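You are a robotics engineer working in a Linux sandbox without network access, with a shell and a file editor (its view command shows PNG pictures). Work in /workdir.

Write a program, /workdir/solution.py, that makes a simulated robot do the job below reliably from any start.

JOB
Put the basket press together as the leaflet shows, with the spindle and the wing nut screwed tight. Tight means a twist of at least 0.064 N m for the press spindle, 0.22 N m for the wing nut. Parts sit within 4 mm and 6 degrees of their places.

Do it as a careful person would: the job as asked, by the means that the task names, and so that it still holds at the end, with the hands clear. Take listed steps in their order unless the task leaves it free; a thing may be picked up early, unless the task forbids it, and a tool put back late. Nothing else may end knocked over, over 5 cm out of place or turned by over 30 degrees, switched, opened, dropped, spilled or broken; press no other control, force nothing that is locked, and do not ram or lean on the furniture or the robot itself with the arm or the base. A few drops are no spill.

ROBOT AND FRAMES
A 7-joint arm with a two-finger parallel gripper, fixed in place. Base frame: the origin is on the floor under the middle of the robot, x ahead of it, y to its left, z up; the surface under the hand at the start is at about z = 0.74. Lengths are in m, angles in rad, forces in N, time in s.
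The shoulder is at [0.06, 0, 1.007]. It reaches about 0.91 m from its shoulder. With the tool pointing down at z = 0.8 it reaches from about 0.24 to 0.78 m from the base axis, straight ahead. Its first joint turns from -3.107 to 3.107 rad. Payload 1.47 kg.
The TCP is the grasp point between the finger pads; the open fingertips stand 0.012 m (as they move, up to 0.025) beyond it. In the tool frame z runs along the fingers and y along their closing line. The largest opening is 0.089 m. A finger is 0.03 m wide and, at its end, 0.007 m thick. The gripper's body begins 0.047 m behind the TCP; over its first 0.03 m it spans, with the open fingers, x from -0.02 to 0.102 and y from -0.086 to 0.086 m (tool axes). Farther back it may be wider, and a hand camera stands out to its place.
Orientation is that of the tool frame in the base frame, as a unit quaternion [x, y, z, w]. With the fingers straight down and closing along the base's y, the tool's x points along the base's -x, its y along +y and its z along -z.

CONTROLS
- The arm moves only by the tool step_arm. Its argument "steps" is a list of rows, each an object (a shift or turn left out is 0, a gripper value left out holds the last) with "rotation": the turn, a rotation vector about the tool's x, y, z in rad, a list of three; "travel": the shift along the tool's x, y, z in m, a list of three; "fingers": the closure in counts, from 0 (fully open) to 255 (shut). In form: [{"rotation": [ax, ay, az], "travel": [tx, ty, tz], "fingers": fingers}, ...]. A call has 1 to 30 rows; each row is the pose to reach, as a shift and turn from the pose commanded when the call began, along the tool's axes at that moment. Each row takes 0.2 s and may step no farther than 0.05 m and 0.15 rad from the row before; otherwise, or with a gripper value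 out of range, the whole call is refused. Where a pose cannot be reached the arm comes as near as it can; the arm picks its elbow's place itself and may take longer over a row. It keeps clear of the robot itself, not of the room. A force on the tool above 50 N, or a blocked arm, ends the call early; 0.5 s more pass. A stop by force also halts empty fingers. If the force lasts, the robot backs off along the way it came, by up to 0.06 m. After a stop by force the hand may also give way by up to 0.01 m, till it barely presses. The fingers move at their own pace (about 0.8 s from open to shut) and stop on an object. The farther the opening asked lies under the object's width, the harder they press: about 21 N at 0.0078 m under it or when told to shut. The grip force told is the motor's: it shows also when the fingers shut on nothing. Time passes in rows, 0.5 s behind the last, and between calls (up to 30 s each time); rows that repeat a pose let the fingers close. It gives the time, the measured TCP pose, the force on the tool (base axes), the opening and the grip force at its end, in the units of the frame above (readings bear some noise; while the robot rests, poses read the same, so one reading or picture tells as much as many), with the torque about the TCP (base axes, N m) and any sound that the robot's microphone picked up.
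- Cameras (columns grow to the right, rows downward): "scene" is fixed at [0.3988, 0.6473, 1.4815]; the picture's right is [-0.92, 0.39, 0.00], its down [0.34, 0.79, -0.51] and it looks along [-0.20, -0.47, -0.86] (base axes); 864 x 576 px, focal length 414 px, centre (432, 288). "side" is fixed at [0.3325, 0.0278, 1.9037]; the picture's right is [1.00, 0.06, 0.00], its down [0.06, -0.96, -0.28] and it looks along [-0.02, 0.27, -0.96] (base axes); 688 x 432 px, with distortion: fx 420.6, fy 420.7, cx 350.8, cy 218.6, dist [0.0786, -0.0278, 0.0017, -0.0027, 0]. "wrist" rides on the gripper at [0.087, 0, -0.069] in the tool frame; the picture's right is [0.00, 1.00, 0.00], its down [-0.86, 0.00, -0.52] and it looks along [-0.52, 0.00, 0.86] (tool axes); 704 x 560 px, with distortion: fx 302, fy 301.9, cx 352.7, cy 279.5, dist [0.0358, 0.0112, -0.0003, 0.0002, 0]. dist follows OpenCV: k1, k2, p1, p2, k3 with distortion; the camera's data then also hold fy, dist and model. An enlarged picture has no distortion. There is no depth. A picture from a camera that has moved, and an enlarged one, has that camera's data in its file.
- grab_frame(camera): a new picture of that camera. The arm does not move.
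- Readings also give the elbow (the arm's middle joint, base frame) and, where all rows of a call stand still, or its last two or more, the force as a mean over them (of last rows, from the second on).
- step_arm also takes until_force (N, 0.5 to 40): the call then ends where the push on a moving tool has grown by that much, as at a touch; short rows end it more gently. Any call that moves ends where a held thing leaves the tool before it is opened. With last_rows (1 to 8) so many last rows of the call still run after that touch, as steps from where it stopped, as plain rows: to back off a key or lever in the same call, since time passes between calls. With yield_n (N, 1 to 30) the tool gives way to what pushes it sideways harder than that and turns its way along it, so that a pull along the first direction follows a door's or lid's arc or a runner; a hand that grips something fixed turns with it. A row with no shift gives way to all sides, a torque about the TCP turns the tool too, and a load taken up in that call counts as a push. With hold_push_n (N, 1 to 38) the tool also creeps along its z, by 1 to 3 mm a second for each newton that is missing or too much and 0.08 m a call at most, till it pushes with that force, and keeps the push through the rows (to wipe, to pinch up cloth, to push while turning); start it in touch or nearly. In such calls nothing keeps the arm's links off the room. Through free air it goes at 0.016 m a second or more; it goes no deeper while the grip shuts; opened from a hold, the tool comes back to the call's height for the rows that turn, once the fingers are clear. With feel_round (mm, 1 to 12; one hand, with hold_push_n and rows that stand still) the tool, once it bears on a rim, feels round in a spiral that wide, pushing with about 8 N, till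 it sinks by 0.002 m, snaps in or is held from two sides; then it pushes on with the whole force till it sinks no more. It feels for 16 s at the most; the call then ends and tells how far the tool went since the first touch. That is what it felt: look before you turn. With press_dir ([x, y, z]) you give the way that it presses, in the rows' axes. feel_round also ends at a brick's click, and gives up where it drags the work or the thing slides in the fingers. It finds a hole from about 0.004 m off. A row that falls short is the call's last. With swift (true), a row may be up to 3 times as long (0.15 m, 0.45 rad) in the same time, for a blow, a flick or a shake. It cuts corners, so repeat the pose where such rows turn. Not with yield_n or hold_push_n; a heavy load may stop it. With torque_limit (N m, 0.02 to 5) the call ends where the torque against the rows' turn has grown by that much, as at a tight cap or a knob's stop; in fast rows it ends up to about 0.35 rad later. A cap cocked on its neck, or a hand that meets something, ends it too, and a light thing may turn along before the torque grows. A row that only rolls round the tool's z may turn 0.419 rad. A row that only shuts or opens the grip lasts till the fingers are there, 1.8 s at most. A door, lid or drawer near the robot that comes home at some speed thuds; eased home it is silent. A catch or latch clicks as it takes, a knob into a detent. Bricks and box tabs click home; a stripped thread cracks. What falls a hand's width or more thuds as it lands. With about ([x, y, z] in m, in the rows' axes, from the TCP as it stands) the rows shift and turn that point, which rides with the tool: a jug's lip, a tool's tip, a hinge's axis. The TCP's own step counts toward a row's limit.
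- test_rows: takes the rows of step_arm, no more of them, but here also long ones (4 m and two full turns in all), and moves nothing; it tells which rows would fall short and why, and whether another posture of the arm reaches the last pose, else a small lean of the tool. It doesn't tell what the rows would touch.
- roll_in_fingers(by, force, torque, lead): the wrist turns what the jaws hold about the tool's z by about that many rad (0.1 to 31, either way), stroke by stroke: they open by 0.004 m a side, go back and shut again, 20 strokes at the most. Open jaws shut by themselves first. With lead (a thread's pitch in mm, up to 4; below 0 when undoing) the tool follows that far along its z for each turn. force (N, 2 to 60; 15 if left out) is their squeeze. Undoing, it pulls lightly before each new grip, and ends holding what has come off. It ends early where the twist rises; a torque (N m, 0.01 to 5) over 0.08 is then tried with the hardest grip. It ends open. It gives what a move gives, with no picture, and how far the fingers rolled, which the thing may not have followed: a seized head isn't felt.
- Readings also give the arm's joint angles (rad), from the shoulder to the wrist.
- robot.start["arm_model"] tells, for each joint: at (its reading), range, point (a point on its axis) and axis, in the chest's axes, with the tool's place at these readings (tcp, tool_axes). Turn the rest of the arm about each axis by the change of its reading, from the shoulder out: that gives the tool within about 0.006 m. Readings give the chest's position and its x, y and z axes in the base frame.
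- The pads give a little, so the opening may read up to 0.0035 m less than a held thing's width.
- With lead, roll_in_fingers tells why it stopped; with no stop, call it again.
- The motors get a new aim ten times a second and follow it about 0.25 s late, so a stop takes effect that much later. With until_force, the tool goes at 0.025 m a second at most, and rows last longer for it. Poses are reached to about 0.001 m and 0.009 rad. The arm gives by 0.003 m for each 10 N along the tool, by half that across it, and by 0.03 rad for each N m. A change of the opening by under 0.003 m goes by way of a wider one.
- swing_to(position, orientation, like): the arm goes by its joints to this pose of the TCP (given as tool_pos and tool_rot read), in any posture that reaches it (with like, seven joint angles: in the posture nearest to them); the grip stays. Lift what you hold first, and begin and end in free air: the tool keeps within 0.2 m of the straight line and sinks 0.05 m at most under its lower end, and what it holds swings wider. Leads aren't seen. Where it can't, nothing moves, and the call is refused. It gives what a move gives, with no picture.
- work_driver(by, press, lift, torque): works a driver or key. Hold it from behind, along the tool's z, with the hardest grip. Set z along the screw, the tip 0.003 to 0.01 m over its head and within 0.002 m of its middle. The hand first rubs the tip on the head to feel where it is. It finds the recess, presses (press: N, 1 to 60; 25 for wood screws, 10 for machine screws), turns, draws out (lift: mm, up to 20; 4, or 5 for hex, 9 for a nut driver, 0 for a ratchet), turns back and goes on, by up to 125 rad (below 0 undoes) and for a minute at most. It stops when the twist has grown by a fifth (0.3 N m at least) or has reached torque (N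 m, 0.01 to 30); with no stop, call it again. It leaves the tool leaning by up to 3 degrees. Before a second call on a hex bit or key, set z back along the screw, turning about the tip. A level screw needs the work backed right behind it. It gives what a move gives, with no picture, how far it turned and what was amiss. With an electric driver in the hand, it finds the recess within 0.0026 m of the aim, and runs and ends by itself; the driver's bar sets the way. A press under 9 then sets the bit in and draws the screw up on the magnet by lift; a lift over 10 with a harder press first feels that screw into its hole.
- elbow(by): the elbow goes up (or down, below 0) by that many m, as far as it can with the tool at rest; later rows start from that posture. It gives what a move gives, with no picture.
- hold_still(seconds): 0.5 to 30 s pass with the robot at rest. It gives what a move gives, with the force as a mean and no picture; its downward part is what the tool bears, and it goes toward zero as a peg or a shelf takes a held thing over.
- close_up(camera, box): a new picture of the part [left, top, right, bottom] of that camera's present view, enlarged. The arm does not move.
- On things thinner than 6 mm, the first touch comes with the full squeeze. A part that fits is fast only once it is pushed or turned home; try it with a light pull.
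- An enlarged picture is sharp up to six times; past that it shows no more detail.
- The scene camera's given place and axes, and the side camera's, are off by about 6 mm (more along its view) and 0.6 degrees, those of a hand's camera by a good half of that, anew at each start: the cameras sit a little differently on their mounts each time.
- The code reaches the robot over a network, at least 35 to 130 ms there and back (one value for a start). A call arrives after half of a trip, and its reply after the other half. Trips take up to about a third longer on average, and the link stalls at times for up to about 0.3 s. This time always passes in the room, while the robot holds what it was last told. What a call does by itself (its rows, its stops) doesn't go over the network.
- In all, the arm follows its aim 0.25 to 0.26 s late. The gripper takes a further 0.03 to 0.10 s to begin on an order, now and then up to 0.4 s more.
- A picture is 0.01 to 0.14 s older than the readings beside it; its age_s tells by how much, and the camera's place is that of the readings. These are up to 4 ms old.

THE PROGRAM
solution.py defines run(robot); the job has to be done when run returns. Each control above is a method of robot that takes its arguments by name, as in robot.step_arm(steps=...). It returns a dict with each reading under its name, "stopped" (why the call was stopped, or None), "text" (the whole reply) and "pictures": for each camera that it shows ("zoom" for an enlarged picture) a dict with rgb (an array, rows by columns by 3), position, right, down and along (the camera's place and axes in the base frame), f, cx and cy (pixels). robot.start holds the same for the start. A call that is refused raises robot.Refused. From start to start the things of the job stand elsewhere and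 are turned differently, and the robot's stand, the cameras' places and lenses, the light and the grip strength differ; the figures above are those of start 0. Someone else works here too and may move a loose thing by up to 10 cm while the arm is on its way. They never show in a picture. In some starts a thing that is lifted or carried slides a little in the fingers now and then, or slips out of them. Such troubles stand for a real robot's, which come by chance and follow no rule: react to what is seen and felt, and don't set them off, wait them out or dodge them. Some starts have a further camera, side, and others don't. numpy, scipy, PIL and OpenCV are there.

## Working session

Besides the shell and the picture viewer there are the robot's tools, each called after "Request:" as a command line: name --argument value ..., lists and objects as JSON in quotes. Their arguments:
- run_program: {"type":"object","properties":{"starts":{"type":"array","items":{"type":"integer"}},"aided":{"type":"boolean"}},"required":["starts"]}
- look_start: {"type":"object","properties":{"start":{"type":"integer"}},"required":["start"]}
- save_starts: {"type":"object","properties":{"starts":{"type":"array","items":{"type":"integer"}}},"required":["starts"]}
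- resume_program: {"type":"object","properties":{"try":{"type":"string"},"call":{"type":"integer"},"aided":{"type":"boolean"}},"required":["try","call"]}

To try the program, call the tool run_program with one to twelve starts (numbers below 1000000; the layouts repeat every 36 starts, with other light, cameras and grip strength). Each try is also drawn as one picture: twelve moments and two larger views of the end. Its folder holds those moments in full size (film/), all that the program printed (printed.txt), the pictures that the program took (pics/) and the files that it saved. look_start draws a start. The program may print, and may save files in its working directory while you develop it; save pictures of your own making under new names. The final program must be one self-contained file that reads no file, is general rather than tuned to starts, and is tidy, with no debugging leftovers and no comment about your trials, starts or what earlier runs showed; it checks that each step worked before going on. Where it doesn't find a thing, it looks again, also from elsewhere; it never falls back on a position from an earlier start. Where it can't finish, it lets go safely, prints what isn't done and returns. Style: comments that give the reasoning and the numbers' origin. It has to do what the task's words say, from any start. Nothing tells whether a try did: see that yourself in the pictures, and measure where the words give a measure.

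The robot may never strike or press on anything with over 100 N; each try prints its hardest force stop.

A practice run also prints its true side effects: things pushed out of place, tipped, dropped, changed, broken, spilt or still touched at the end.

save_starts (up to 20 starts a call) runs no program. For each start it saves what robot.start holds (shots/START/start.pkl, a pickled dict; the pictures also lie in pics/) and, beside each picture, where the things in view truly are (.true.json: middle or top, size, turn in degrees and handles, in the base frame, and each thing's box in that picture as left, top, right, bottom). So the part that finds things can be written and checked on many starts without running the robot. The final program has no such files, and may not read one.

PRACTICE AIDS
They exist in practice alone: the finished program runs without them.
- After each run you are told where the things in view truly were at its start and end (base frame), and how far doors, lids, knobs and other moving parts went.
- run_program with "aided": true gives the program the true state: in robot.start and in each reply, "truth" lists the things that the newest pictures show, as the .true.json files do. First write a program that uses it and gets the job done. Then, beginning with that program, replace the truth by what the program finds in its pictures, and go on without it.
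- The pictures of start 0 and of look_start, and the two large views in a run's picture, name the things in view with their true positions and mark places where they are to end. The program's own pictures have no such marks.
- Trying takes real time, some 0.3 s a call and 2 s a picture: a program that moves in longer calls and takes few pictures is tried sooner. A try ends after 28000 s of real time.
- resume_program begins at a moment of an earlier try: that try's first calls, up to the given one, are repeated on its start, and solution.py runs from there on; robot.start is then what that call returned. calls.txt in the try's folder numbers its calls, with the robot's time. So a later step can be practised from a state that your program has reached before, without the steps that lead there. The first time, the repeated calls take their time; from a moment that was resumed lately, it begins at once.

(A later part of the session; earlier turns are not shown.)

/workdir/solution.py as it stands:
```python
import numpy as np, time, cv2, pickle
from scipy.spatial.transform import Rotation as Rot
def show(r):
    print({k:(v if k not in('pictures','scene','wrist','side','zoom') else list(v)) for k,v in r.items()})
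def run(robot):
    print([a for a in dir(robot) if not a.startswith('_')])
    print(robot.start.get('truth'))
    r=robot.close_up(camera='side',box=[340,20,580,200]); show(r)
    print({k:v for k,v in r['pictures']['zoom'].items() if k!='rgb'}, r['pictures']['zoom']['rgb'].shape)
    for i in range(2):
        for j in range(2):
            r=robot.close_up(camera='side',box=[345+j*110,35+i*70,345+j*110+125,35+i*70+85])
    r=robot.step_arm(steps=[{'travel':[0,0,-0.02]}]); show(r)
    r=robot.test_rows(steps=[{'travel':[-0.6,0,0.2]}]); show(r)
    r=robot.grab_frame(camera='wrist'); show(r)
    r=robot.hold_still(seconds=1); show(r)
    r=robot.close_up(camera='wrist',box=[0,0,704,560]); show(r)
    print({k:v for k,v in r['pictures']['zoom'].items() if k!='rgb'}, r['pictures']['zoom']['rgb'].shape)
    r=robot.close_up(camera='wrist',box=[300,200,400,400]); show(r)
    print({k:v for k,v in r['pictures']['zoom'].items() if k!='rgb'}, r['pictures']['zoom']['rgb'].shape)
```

View /workdir/dev/leaf.png

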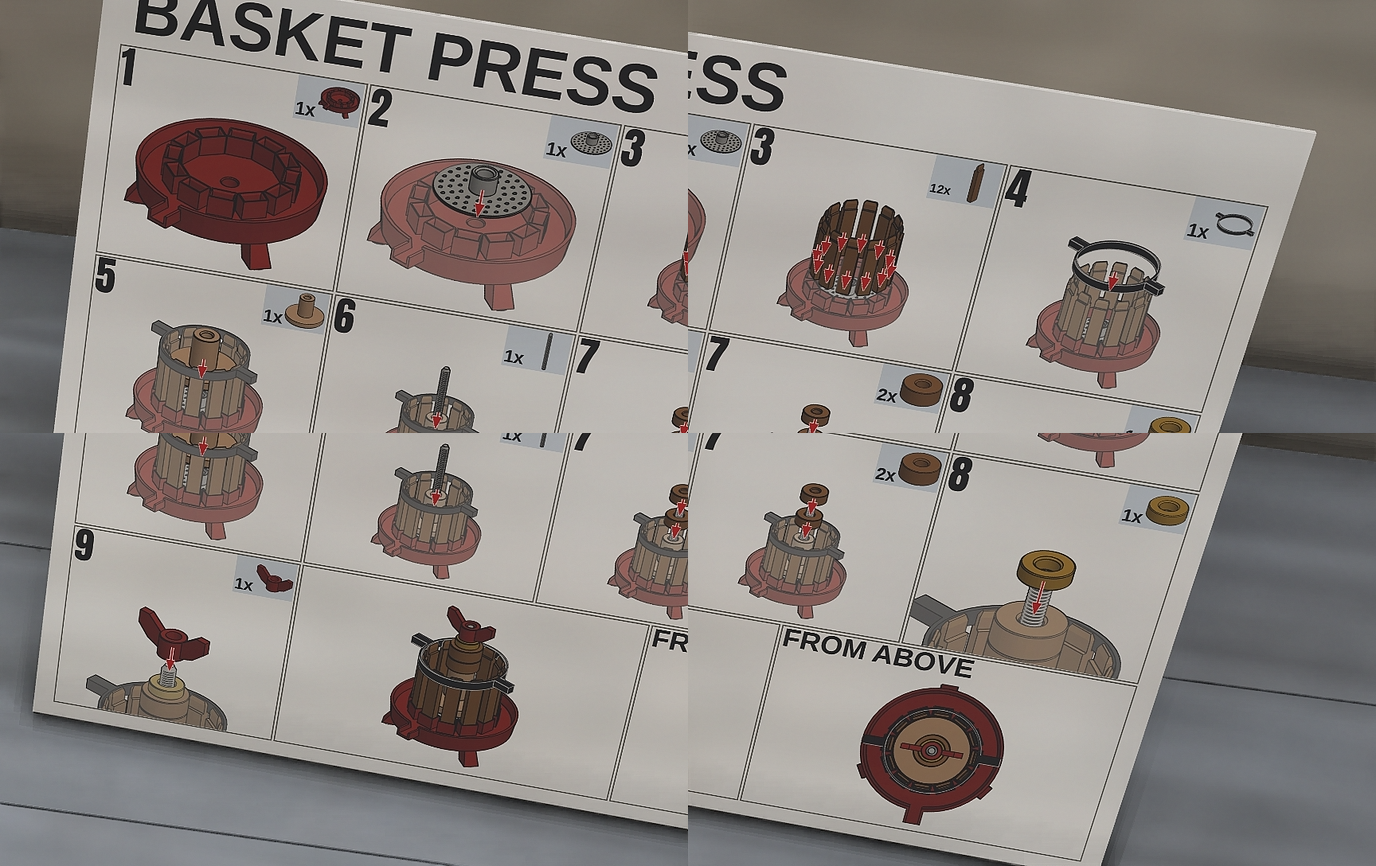

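View /workdir/runs/004_start7/film.png

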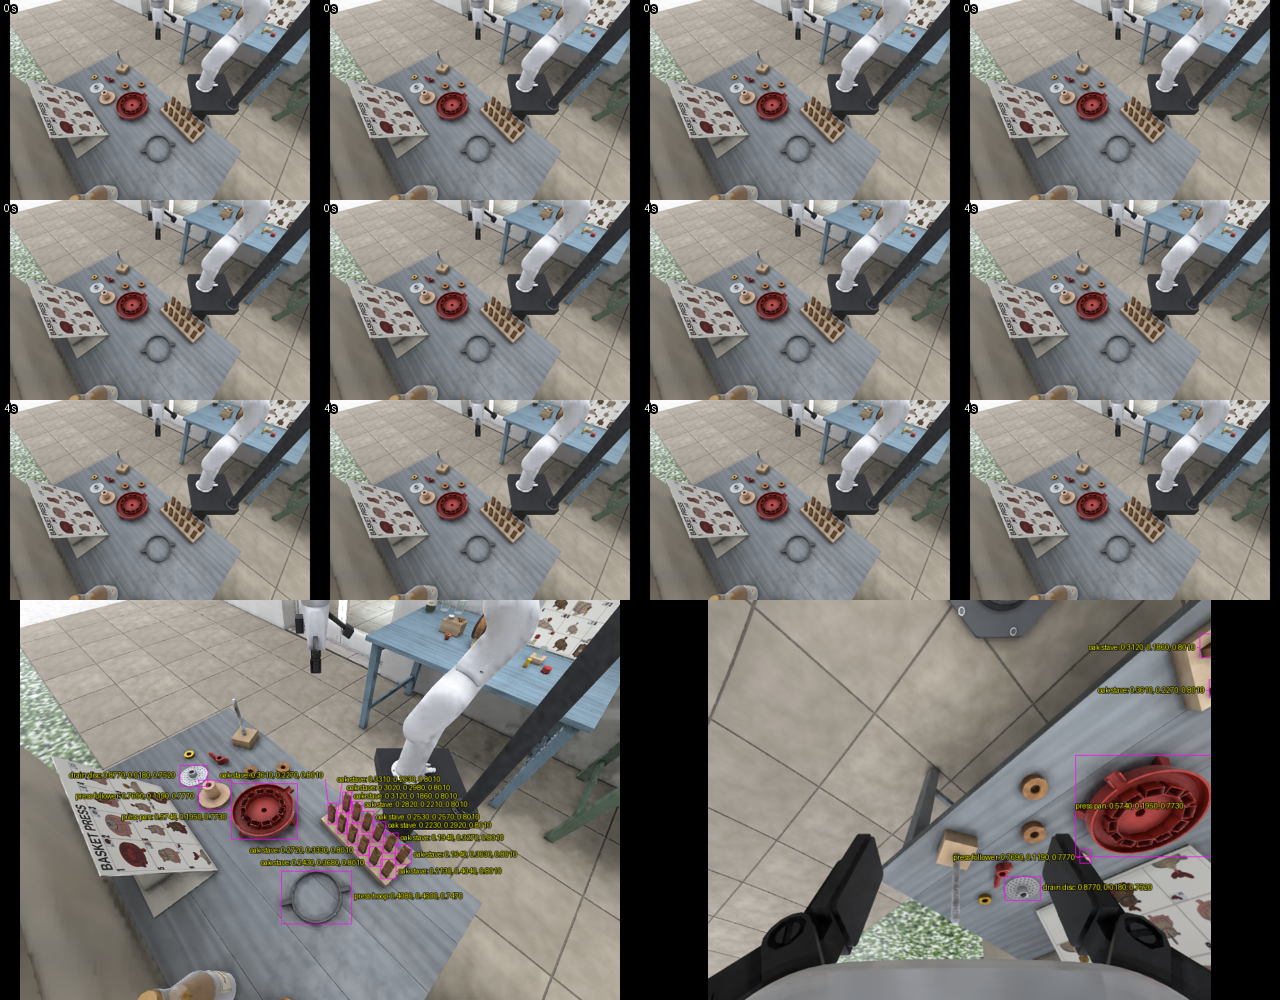

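```bash
cd /workdir; cat > dev/base0.py <<'E'
import numpy as np, time, cv2, pickle, json
from scipy.spatial.transform import Rotation as Rot, Slerp
def Rz(a): return Rot.from_rotvec([0,0,a]).as_matrix()
def down(yaw, tilt=0.0):
    # tool x along heading yaw, z down; tilt>0 swings the fingers toward +heading
    R=np.array([[1,0,0],[0,-1,0],[0,0,-1.]])
    return Rz(yaw)@R@Rot.from_rotvec([0,tilt,0]).as_matrix()
CAM=np.array([0.087,0,-0.069]); CAL=np.array([-0.517,0,0.856])
class Arm:
    def __init__(s,robot):
        s.r=robot; s.take(robot.start); s.p=s.mp.copy(); s.R=s.mR.copy(); s.log=[]
    def take(s,r):
        s.last=r; s.mp=np.array(r['tool_pos']); s.mR=Rot.from_quat(r['tool_rot']).as_matrix(); s.q=np.array(r['joint angles'])
    def rows(s,poses,fingers=None,**kw):
        st=[]
        for p,R in poses:
            d={'travel':(s.R.T@(p-s.p)).tolist(),'rotation':Rot.from_matrix(s.R.T@R).as_rotvec().tolist()}
            if fingers is not None: d['fingers']=fingers
            st.append(d)
        r=s.r.step_arm(steps=st,**kw); s.take(r)
        if r['stopped'] or 'short' in r['text']:
            print('STOP',r['text']); s.p=s.mp.copy(); s.R=s.mR.copy()
        else: s.p,s.R=np.array(poses[-1][0],float),poses[-1][1]
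        return r
    def move(s,p,R=None,step=0.04,astep=0.13,fingers=None,**kw):
        p=np.array(p,float); R=s.R if R is None else R
        rv=Rot.from_matrix(R@s.R.T).as_rotvec(); p0,R0=s.p.copy(),s.R.copy()
        n=max(1,int(np.ceil(max(np.linalg.norm(p-p0)/step,np.linalg.norm(rv)/astep))))
        P=[(p0+(p-p0)*k/n,Rot.from_rotvec(rv*k/n).as_matrix()@R0) for k in range(1,n+1)]
        for i in range(0,n,20):
            r=s.rows(P[i:i+20],fingers,**kw)
            if r['stopped']: break
        return r
    def swing(s,p,R,like=None):
        kw={} if like is None else {'like':list(like)}
        r=s.r.swing_to(position=list(map(float,p)),orientation=Rot.from_matrix(R).as_quat().tolist(),**kw); s.take(r); s.p=np.array(p,float); s.R=R
        return r
    def err(s): return np.round((s.mp-s.p)*1000,1),np.round(Rot.from_matrix(s.mR@s.R.T).as_rotvec()*1000,1)
    def snap(s,name,cam='wrist',box=None):
        r=s.r.grab_frame(camera=cam) if box is None else s.r.close_up(camera=cam,box=[int(b) for b in box])
        pic=r['pictures'][cam if box is None else 'zoom']
        pickle.dump({'pic':pic,'tool_pos':s.mp,'tool_R':s.mR,'q':s.q,'w':s.last['gripper_width'],'truth':r.get('truth')},open(name+'.pkl','wb'))
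        return pic
    def zoom_on(s,name,pt,rad,ref):
        d=np.array(pt)-ref['position']; z=d@ref['along']; u=ref['cx']+ref['f']*(d@ref['right'])/z; v=ref['cy']+ref['f']*(d@ref['down'])/z; h=ref['f']*rad/z
        return s.snap(name,box=[max(0,u-h),max(0,v-h),min(704,u+h),min(560,v+h)])
    def campose(s):
        return {'position':s.mp+s.mR@CAM,'right':s.mR[:,1],'along':s.mR@CAL,'down':s.mR@np.array([-.856,0,-.517]),'f':302,'cx':352,'cy':280}
def viewpose(pt,dist,yaw,tilt):
    R=down(yaw,tilt); c=np.array(pt)-dist*(R@CAL); return c-R@CAM,R
E
python3 - <<'E'
import pickle,numpy as np,cv2
# rough top view of start 8 and 23 from the side camera
import sys
def proj(c,P):
    d=P-c['position']; x=d@c['right']/(d@c['along']); y=d@c['down']/(d@c['along'])
    if 'dist' in c:
        k1,k2,p1,p2,k3=c['dist']; r2=x*x+y*y; g=1+k1*r2+k2*r2*r2
        x,y=x*g+2*p1*x*y+p2*(r2+2*x*x),y*g+p1*(r2+2*y*y)+2*p2*x*y
    return c['cx']+c['f']*x,c['cy']+c.get('fy',c['f'])*y
out=[]
for s in (23,29):
    d=pickle.load(open(f'/workdir/shots/{s}/start.pkl','rb'))
    X,Y=np.meshgrid(np.arange(1.1,0.1,-0.001),np.arange(0.8,-0.6,-0.001),indexing='ij')
    P=np.dstack([X,Y,np.full_like(X,0.75)]); c=d['pictures']['side']; u,v=proj(c,P)
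    im=cv2.remap(c['rgb'],u.astype('f4'),v.astype('f4'),1)[:,:,::-1].copy()
    for i in range(0,1000,100): cv2.line(im,(0,i),(1400,i),(0,255,255),1); cv2.putText(im,'%.1f'%(1.1-i/1000),(0,i+15),0,.6,(0,255,255),2)
    for i in range(0,1400,100): cv2.line(im,(i,0),(i,1000),(0,255,255),1); cv2.putText(im,'%.1f'%(.8-i/1000),(i,995),0,.6,(0,255,255),2)
    cv2.imwrite(f'/workdir/dev/top{s}.jpg',im)
E
```

```text
(no output)
```

View /workdir/dev/top23.jpg

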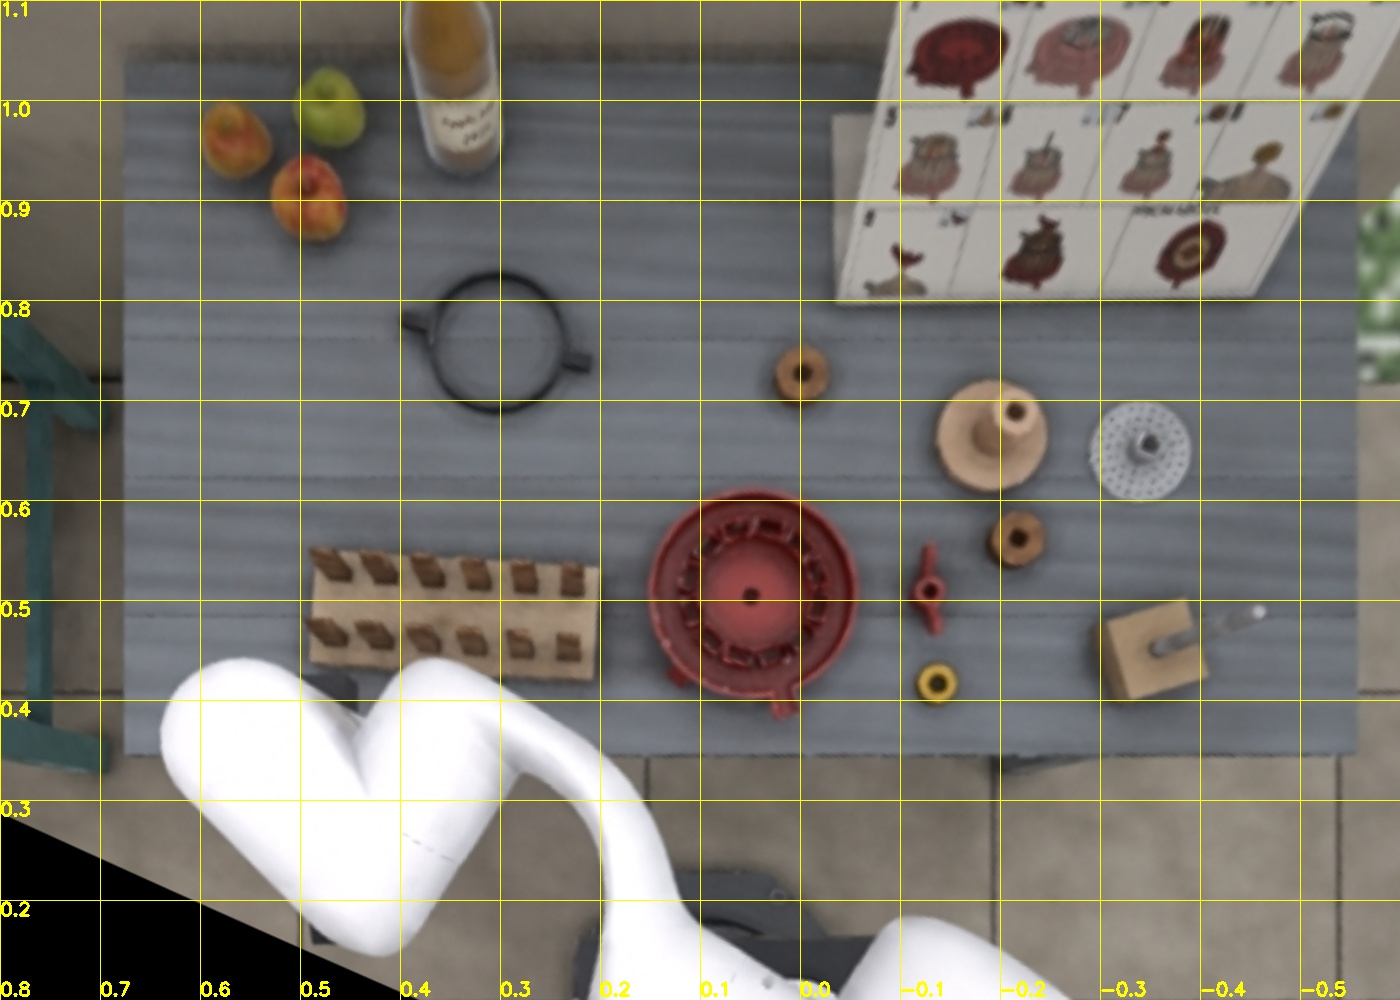

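```bash
cd /workdir; cat > dev/kin0.py <<'E'
import numpy as np
from scipy.spatial.transform import Rotation as Rot
class Kin:
    def __init__(s,start):
        m=start['arm_model']; s.at=np.array(m['at']); s.rng=np.array(m['range']); c=np.array(start['chest position'])
        s.pt=np.array(m['point'])+c; s.ax=np.array(m['axis']); s.ax/=np.linalg.norm(s.ax,axis=1)[:,None]
        s.tcp=np.array(m['tcp'])+c; s.R0=np.array(m['tool_axes']).T
    def fk(s,q):
        R=np.eye(3); t=np.zeros(3); P=[];A=[]
        Rs=Rot.from_rotvec(s.ax*(q-s.at)[:,None]).as_matrix()
        for i in range(7):
            P.append(R@s.pt[i]+t); A.append(R@s.ax[i])
            t=t+R@(s.pt[i]-Rs[i]@s.pt[i]); R=R@Rs[i]
        return R@s.tcp+t,R@s.R0,np.array(P),np.array(A)
    def ik(s,p,R,q=None):
        if q is None:
            h=np.arctan2(p[1],p[0]-.06); y=np.arctan2(R[1,0],R[0,0])
            q=np.array([h,0.3,0,1.5,0,1.2,(h-y+np.pi)%(2*np.pi)-np.pi])
        q=q.copy()
        for it in range(100):
            x,M,P,A=s.fk(q); e=np.r_[p-x,0.2*Rot.from_matrix(R@M.T).as_rotvec()]
            if np.linalg.norm(e)<1e-5: break
            J=np.vstack([np.cross(A,x-P).T,0.2*A.T])
            dq=J.T@np.linalg.solve(J@J.T+1e-4*np.eye(6),e); dq*=min(1,0.3/np.abs(dq).max())
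            q=np.clip(q+dq,s.rng[:,0],s.rng[:,1])
        return q,np.linalg.norm(e)
E
python3 - <<'E'
import pickle,numpy as np,sys
sys.path.insert(0,'/workdir/dev')
from kin0 import *; from base0 import *
np.set_printoptions(precision=4,suppress=True,linewidth=150)
S=[pickle.load(open(f'/workdir/shots/{s}/start.pkl','rb')) for s in range(36)]
k=Kin(S[23])
print(k.fk(np.zeros(7)))
print(Kin(S[3]).fk(np.zeros(7)))
for d in S[:8]:
    x,R,_,_=k.fk(np.array(d['arm_model']['at'])); print((x-d['tool_pos'])*1000, (np.array(d['arm_model']['tcp'])+d['chest position']-d['tool_pos'])*1000,np.array(d['arm_model']['at'])-d['joint angles'])
for z in (.755,.8,.85,.9,.95,1.0,1.05):
  row=[]
  for tilt in (0,10,20,30,45,60,75):
    lo,hi=.4,1.1
    for _ in range(10):
        m=(lo+hi)/2
        if k.ik(np.array([.06+m,0,z]),down(0,np.radians(tilt)))[1]<1e-3: lo=m
        else: hi=m
    row.append(lo)
  print(z,np.round(row,3))
E
```

```text
(array([-0.041 , -0.0001,  1.8891]), array([[-1.    , -0.    ,  0.0001],
       [ 0.    , -1.    ,  0.0001],
       [ 0.0001,  0.0001,  1.    ]]), array([[ 0.06  ,  0.    ,  1.0068],
       [ 0.06  ,  0.    ,  1.0068],
       [ 0.06  ,  0.    ,  1.2998],
       [ 0.1125,  0.    ,  1.2998],
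       [ 0.035 ,  0.    ,  1.6422],
       [ 0.035 ,  0.    ,  1.6422],
       [-0.041 , -0.    ,  1.7393]]), array([[ 0.    ,  0.    ,  1.    ],
       [ 0.    ,  1.    ,  0.    ],
       [ 0.0001, -0.    ,  1.    ],
       [-0.    ,  1.    , -0.    ],
       [ 0.0001,  0.0001,  1.    ],
       [-0.0001,  1.    , -0.    ],
       [ 0.0001,  0.0001,  1.    ]]))
(array([-0.041 ,  0.0002,  1.8894]), array([[-1.    , -0.0001,  0.0001],
       [ 0.0001, -1.    , -0.    ],
       [ 0.0001, -0.    ,  1.    ]]), array([[ 0.06  ,  0.0002,  1.007 ],
       [ 0.06  ,  0.0002,  1.007 ],
       [ 0.0601,  0.0002,  1.3   ],
       [ 0.1125,  0.0002,  1.3   ],
       [ 0.035 ,  0.0002,  1.6426],
       [ 0.035 ,  0.0002,  1.6426],
       [-0.0409,  0.0002,  1.7396]]), array([[ 0.    ,  0.    ,  1.    ],
       [-0.    ,  1.    ,  0.    ],
       [ 0.    , -0.    ,  1.    ],
       [ 0.    ,  1.    ,  0.    ],
       [ 0.0001, -0.    ,  1.    ],
       [ 0.0001,  1.    , -0.    ],
       [ 0.0001, -0.    ,  1.    ]]))
[ 0.1843  0.1403 -0.0803] [0.1 0.1 0.2] [-0.0007 -0.001   0.0003 -0.0003  0.0002 -0.0004 -0.0009]
[ 0.1541  0.4027 -0.2523] [0.1 0.3 0. ] [ 0.0007  0.0001  0.0006  0.0007 -0.001   0.0006  0.0004]
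[ 0.0016 -0.0597 -0.0053] [ 0.  -0.1  0.1] [ 0.0009 -0.001  -0.0007 -0.0012 -0.0005 -0.0003  0.0007]
[ 0.0361  0.0264 -0.414 ] [ 0.   0.1 -0.2] [ 0.0011  0.0004 -0.0003 -0.0005 -0.0004 -0.0005  0.0004]
[ 0.3008  0.0082 -0.2922] [ 0.3  0.  -0. ] [-0.0009  0.0007  0.0002 -0.      0.0001  0.0001  0.0002]
[ 0.031  -0.0042 -0.0921] [ 0.1 -0.   0.1] [ 0.0007 -0.0003  0.0007 -0.0002  0.      0.     -0.0002]
[-0.1113 -0.0787 -0.2863] [-0.2 -0.3 -0.2] [ 0.0008  0.0008 -0.0005 -0.0006 -0.     -0.     -0.0003]
[-0.044  -0.1579 -0.2744] [-0.1 -0.3 -0.2] [ 0.0009 -0.0008  0.0011  0.0007 -0.001   0.0001 -0.0003]
0.755 [0.726 0.767 0.804 0.835 0.864 0.872 0.853]
0.8 [0.725 0.767 0.805 0.838 0.872 0.884 0.87 ]
0.85 [0.72  0.764 0.804 0.839 0.877 0.894 0.886]
0.9 [0.711 0.756 0.798 0.835 0.878 0.899 0.897]
0.95 [0.697 0.745 0.788 0.828 0.874 0.901 0.904]
1.0 [0.68  0.728 0.775 0.817 0.868 0.899 0.907]
1.05 [0.658 0.708 0.756 0.801 0.857 0.894 0.907]
```

```bash
cd /workdir; cat > dev/e1.py <<'E'
def run(robot):
    a=Arm(robot); K=Kin(robot.start)
    a.snap('hand_scene','scene'); 
    a.swing([0.45,0.05,1.08],down(0.1),like=K.ik(np.array([0.45,0.05,1.08]),down(0.1))[0]); print(a.err(),a.q)
    a.snap('hand_scene2','scene'); a.snap('hand_side2','side')
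    T={'pan':([0.505,0.05,0.785],0.125),'nut':([0.51,-0.128,0.755],0.055),'washer':([0.417,-0.135,0.745],0.035),'block':([0.56,-0.213,0.75],0.04),
       'spindle':([0.45,-0.345,0.83],0.11),'follower':([0.667,-0.198,0.775],0.07),'disc':([0.656,-0.352,0.75],0.06),'hoop':([0.763,0.297,0.747],0.11),'stave':([0.487,0.247,0.81],0.08)}
    for n,(pt,rad) in T.items():
        pt=np.array(pt); h=np.arctan2(pt[1],pt[0]-.06)
        for j,(dy,tilt,dist) in enumerate([(0,31,.3),(1.5,-15,.36),(-1.5,-15,.36),(2.6,-35,.42)]):
            ok=False
            for extra in (0,.03,.06):
                p,R=viewpose(pt,dist+extra,h+dy,np.radians(tilt))
                if p[2]<0.93 or (p[2]<0.985 and n in('spindle',)): continue
                q,e=K.ik(p,R)
                if e<1e-4: ok=True;break
            if not ok: print('skip',n,j); continue
            try:
                a.move(np.r_[a.p[:2],max(a.p[2],1.03)]); 
                a.swing(np.r_[p[:2],max(p[2],1.03)],R,like=q); a.move(p,R)
            except robot.Refused as e: print(n,j,e); continue
            print(n,j,a.err(),a.last['t'])
            a.zoom_on(f'{n}{j}',pt,rad,a.campose())
E
cat dev/base0.py dev/kin0.py dev/e1.py > solution.py
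```

```text
(no output)
```

Request:
run_program --starts '[23]'

```text
start 23: the program ran to its end; ended at 149 s after 124 calls; force stops 0; side effects: none; picture: runs/005_start23/film.png
truly, at the start (base frame, m): press pan middle [0.491, 0.046, 0.773], turned -73.0 degrees; oak stave middle [0.461, 0.454, 0.801], turned -94.0 degrees; oak stave middle [0.458, 0.409, 0.801], turned -94.0 degrees; oak stave middle [0.455, 0.363, 0.801], turned -94.0 degrees; oak stave middle [0.452, 0.317, 0.801], turned -94.0 degrees; oak stave middle [0.449, 0.271, 0.801], turned -94.0 degrees; oak stave middle [0.446, 0.225, 0.801], turned -94.0 degrees; oak stave middle [0.525, 0.45, 0.801], turned -94.0 degrees; oak stave middle [0.522, 0.404, 0.801], turned -94.0 degrees; oak stave middle [0.519, 0.359, 0.801], turned -94.0 degrees; oak stave middle [0.516, 0.313, 0.801], turned -94.0 degrees; oak stave middle [0.513, 0.267, 0.801], turned -94.0 degrees; oak stave middle [0.51, 0.221, 0.801], turned -94.0 degrees; press hoop middle [0.763, 0.297, 0.747], turned 76.0 degrees; drain disc middle [0.656, -0.352, 0.752], turned 163.0 degrees; press follower middle [0.667, -0.198, 0.777], turned -100.0 degrees
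truly, at the end (base frame, m): press pan middle [0.491, 0.046, 0.773], turned -73.0 degrees; oak stave middle [0.461, 0.454, 0.801], turned -94.0 degrees; oak stave middle [0.458, 0.409, 0.801], turned -94.0 degrees; oak stave middle [0.455, 0.363, 0.801], turned -94.0 degrees; oak stave middle [0.452, 0.317, 0.801], turned -94.0 degrees; oak stave middle [0.449, 0.271, 0.801], turned -94.0 degrees; oak stave middle [0.446, 0.225, 0.801], turned -94.0 degrees; oak stave middle [0.525, 0.45, 0.801], turned -94.0 degrees; oak stave middle [0.522, 0.404, 0.801], turned -94.0 degrees; oak stave middle [0.519, 0.359, 0.801], turned -94.0 degrees; oak stave middle [0.516, 0.313, 0.801], turned -94.0 degrees; oak stave middle [0.513, 0.267, 0.801], turned -94.0 degrees; oak stave middle [0.51, 0.221, 0.801], turned -94.0 degrees; press hoop middle [0.763, 0.297, 0.747], turned 76.0 degrees; drain disc middle [0.656, -0.352, 0.752], turned 163.0 degrees; press follower middle [0.667, -0.198, 0.777], turned -100.0 degrees
(array([0.3, 0. , 0.2]), array([ 0.1, -2. , -2. ])) [ 0.171 -0.29  -0.037  2.014 -0.01   1.414  0.038]
pan 0 (array([ 0.2,  0.6, -2.3]), array([-0.2,  4. ,  0.2])) 6.9
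pan 1 (array([-0.4,  1.6, -1. ]), array([-2.1,  2.7,  1.3])) 10.8
pan 2 (array([-0.8, -1. ,  2. ]), array([ 1.9, -2.4, -0.2])) 15.5
pan 3 (array([-1.9, -1.3,  1.2]), array([-3.9, -0. , -0.8])) 21.2
nut 0 (array([-0.1,  0.2,  1.1]), array([-0.8, -0.2,  2.2])) 26.0
nut 1 (array([ 0.9, -1. ,  1.2]), array([ 1.1, -1.4,  1.3])) 29.9
nut 2 (array([ 0.8, -0.7,  0.8]), array([0.6, 0.7, 5. ])) 35.2
nut 3 (array([-1.3, -0.5,  0. ]), array([-2.3,  3.5,  2.7])) 41.1
washer 0 (array([1.1, 0.1, 1.5]), array([-2. ,  0.2, -0. ])) 46.0
washer 1 (array([-0.6,  0.7,  0.4]), array([-2.3,  1. , -0.5])) 50.1
washer 2 (array([ 0.3, -1.3,  2.1]), array([2.3, 3.3, 2.2])) 55.1
washer 3 (array([-2. ,  0.8, -0.2]), array([-2.9, -6.6,  0.4])) 60.4
block 0 (array([ 0.6, -0.3,  0. ]), array([-1. , -2.2,  5.4])) 65.2
block 1 (array([1.6, 0.7, 0.2]), array([-0.4,  1.5,  2.4])) 69.7
block 2 (array([-1.1, -0.7,  2.3]), array([-3.2, -1.7,  0.6])) 75.2
block 3 (array([-0.3,  0.6, -0.3]), array([-2.6, -4.3, -1.1])) 81.2
spindle 0 (array([ 0.8,  0.1, -0.4]), array([-5.2, -0.4, -0.4])) 85.7
spindle 1 (array([ 0.4, -0.3,  0.4]), array([ 1.3, -1.3, -0.1])) 89.3
spindle 2 (array([-0.1,  0.3,  0.5]), array([-2.3,  1.1, -0. ])) 94.2
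spindle 3 (array([-0.9, -0.4, -1. ]), array([-1.3,  2. , -0.5])) 99.6
follower 0 (array([ 0.7,  0.3, -1.4]), array([ 4. , -1.2, -0.5])) 104.2
skip follower 1
skip follower 2
follower 3 (array([-1.5,  0.1, -0.2]), array([-2.7, -2.2, -1.9])) 109.4
disc 0 (array([ 0.7, -0.7,  1.3]), array([-0.7, -0.5, -2.4])) 114.7
skip disc 1
skip disc 2
disc 3 (array([-0. , -0.5,  0.8]), array([-3.3,  2.5, -0.8])) 119.9
hoop 0 (array([0.6, 0.1, 1. ]), array([-0.5, -4.4, -3.1])) 124.9
skip hoop 1
skip hoop 2
hoop 3 (array([-1.2, -0.3,  0.3]), array([-1.2, -2.1, -1.2])) 130.3
stave 0 (array([ 0.6, -0.1,  0.6]), array([-1.6, -2. , -2.4])) 135.0
stave 1 (array([ 0.3, -0.5, -0.1]), array([-2.8, -1.2,  1. ])) 138.5
stave 2 (array([0.6, 0.3, 0.3]), array([-0.5, -0.5,  1.3])) 143.4
stave 3 (array([1.2, 1.1, 1.1]), array([ 1.6, -2.9, -1.2])) 149.1
```

```bash
cd /workdir; d=$(ls -d runs/* | tail -1); echo $d; ls $d; cat $d/printed.txt | cut -c1-250
```

```text
runs/005_start23
block0.pkl
block1.pkl
block2.pkl
block3.pkl
calls.txt
disc0.pkl
disc3.pkl
film
film.png
follower0.pkl
follower3.pkl
hand_scene.pkl
hand_scene2.pkl
hand_side2.pkl
hoop0.pkl
hoop3.pkl
nut0.pkl
nut1.pkl
nut2.pkl
nut3.pkl
pan0.pkl
pan1.pkl
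pan2.pkl
pan3.pkl
pics
printed.txt
solution.py
spindle0.pkl
spindle1.pkl
spindle2.pkl
spindle3.pkl
stave0.pkl
stave1.pkl
stave2.pkl
stave3.pkl
washer0.pkl
washer1.pkl
washer2.pkl
washer3.pkl
(array([0.3, 0. , 0.2]), array([ 0.1, -2. , -2. ])) [ 0.171 -0.29  -0.037  2.014 -0.01   1.414  0.038]
pan 0 (array([ 0.2,  0.6, -2.3]), array([-0.2,  4. ,  0.2])) 6.9
pan 1 (array([-0.4,  1.6, -1. ]), array([-2.1,  2.7,  1.3])) 10.8
pan 2 (array([-0.8, -1. ,  2. ]), array([ 1.9, -2.4, -0.2])) 15.5
pan 3 (array([-1.9, -1.3,  1.2]), array([-3.9, -0. , -0.8])) 21.2
nut 0 (array([-0.1,  0.2,  1.1]), array([-0.8, -0.2,  2.2])) 26.0
nut 1 (array([ 0.9, -1. ,  1.2]), array([ 1.1, -1.4,  1.3])) 29.9
nut 2 (array([ 0.8, -0.7,  0.8]), array([0.6, 0.7, 5. ])) 35.2
nut 3 (array([-1.3, -0.5,  0. ]), array([-2.3,  3.5,  2.7])) 41.1
washer 0 (array([1.1, 0.1, 1.5]), array([-2. ,  0.2, -0. ])) 46.0
washer 1 (array([-0.6,  0.7,  0.4]), array([-2.3,  1. , -0.5])) 50.1
washer 2 (array([ 0.3, -1.3,  2.1]), array([2.3, 3.3, 2.2])) 55.1
washer 3 (array([-2. ,  0.8, -0.2]), array([-2.9, -6.6,  0.4])) 60.4
block 0 (array([ 0.6, -0.3,  0. ]), array([-1. , -2.2,  5.4])) 65.2
block 1 (array([1.6, 0.7, 0.2]), array([-0.4,  1.5,  2.4])) 69.7
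block 2 (array([-1.1, -0.7,  2.3]), array([-3.2, -1.7,  0.6])) 75.2
block 3 (array([-0.3,  0.6, -0.3]), array([-2.6, -4.3, -1.1])) 81.2
spindle 0 (array([ 0.8,  0.1, -0.4]), array([-5.2, -0.4, -0.4])) 85.7
spindle 1 (array([ 0.4, -0.3,  0.4]), array([ 1.3, -1.3, -0.1])) 89.3
spindle 2 (array([-0.1,  0.3,  0.5]), array([-2.3,  1.1, -0. ])) 94.2
spindle 3 (array([-0.9, -0.4, -1. ]), array([-1.3,  2. , -0.5])) 99.6
follower 0 (array([ 0.7,  0.3, -1.4]), array([ 4. , -1.2, -0.5])) 104.2
skip follower 1
skip follower 2
follower 3 (array([-1.5,  0.1, -0.2]), array([-2.7, -2.2, -1.9])) 109.4
disc 0 (array([ 0.7, -0.7,  1.3]), array([-0.7, -0.5, -2.4])) 114.7
skip disc 1
skip disc 2
disc 3 (array([-0. , -0.5,  0.8]), array([-3.3,  2.5, -0.8])) 119.9
hoop 0 (array([0.6, 0.1, 1. ]), array([-0.5, -4.4, -3.1])) 124.9
skip hoop 1
skip hoop 2
hoop 3 (array([-1.2, -0.3,  0.3]), array([-1.2, -2.1, -1.2])) 130.3
stave 0 (array([ 0.6, -0.1,  0.6]), array([-1.6, -2. , -2.4])) 135.0
stave 1 (array([ 0.3, -0.5, -0.1]), array([-2.8, -1.2,  1. ])) 138.5
stave 2 (array([0.6, 0.3, 0.3]), array([-0.5, -0.5,  1.3])) 143.4
stave 3 (array([1.2, 1.1, 1.1]), array([ 1.6, -2.9, -1.2])) 149.1
```

```bash
cd /workdir; cat > dev/show.py <<'E'
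import sys,pickle,cv2,numpy as np
def tile(ims,out,cols=2,size=None):
    h=max(i.shape[0] for i in ims); w=max(i.shape[1] for i in ims)
    ims=[cv2.copyMakeBorder(i,0,h-i.shape[0],0,w-i.shape[1],0) for i in ims]
    while len(ims)%cols: ims.append(np.zeros_like(ims[0]))
    im=np.vstack([np.hstack(ims[i:i+cols]) for i in range(0,len(ims),cols)])
    if size: im=cv2.resize(im,None,fx=size,fy=size,interpolation=cv2.INTER_AREA)
    cv2.imwrite(out,im)
if __name__=='__main__':
    d,out,cols=sys.argv[1:4]; ims=[]
    for n in sys.argv[4:]:
        im=pickle.load(open(f'{d}/{n}.pkl','rb'))['pic']['rgb'][:,:,::-1].copy(); cv2.putText(im,n,(5,20),0,.6,(0,255,255),2); ims.append(im)
    tile(ims,out,int(cols))
E
python3 dev/show.py runs/005_start23 dev/a.jpg 2 pan0 pan1 pan2 pan3
python3 dev/show.py runs/005_start23 dev/b.jpg 2 stave0 stave1 stave2 stave3
python3 dev/show.py runs/005_start23 dev/c.jpg 3 hoop0 disc0 follower0 hoop3 disc3 follower3
python3 dev/show.py runs/005_start23 dev/d.jpg 3 nut0 nut1 nut3 spindle0 spindle1 spindle3
python3 dev/show.py runs/005_start23 dev/e.jpg 2 washer0 washer3 block0 block3
```

```text
(no output)
```

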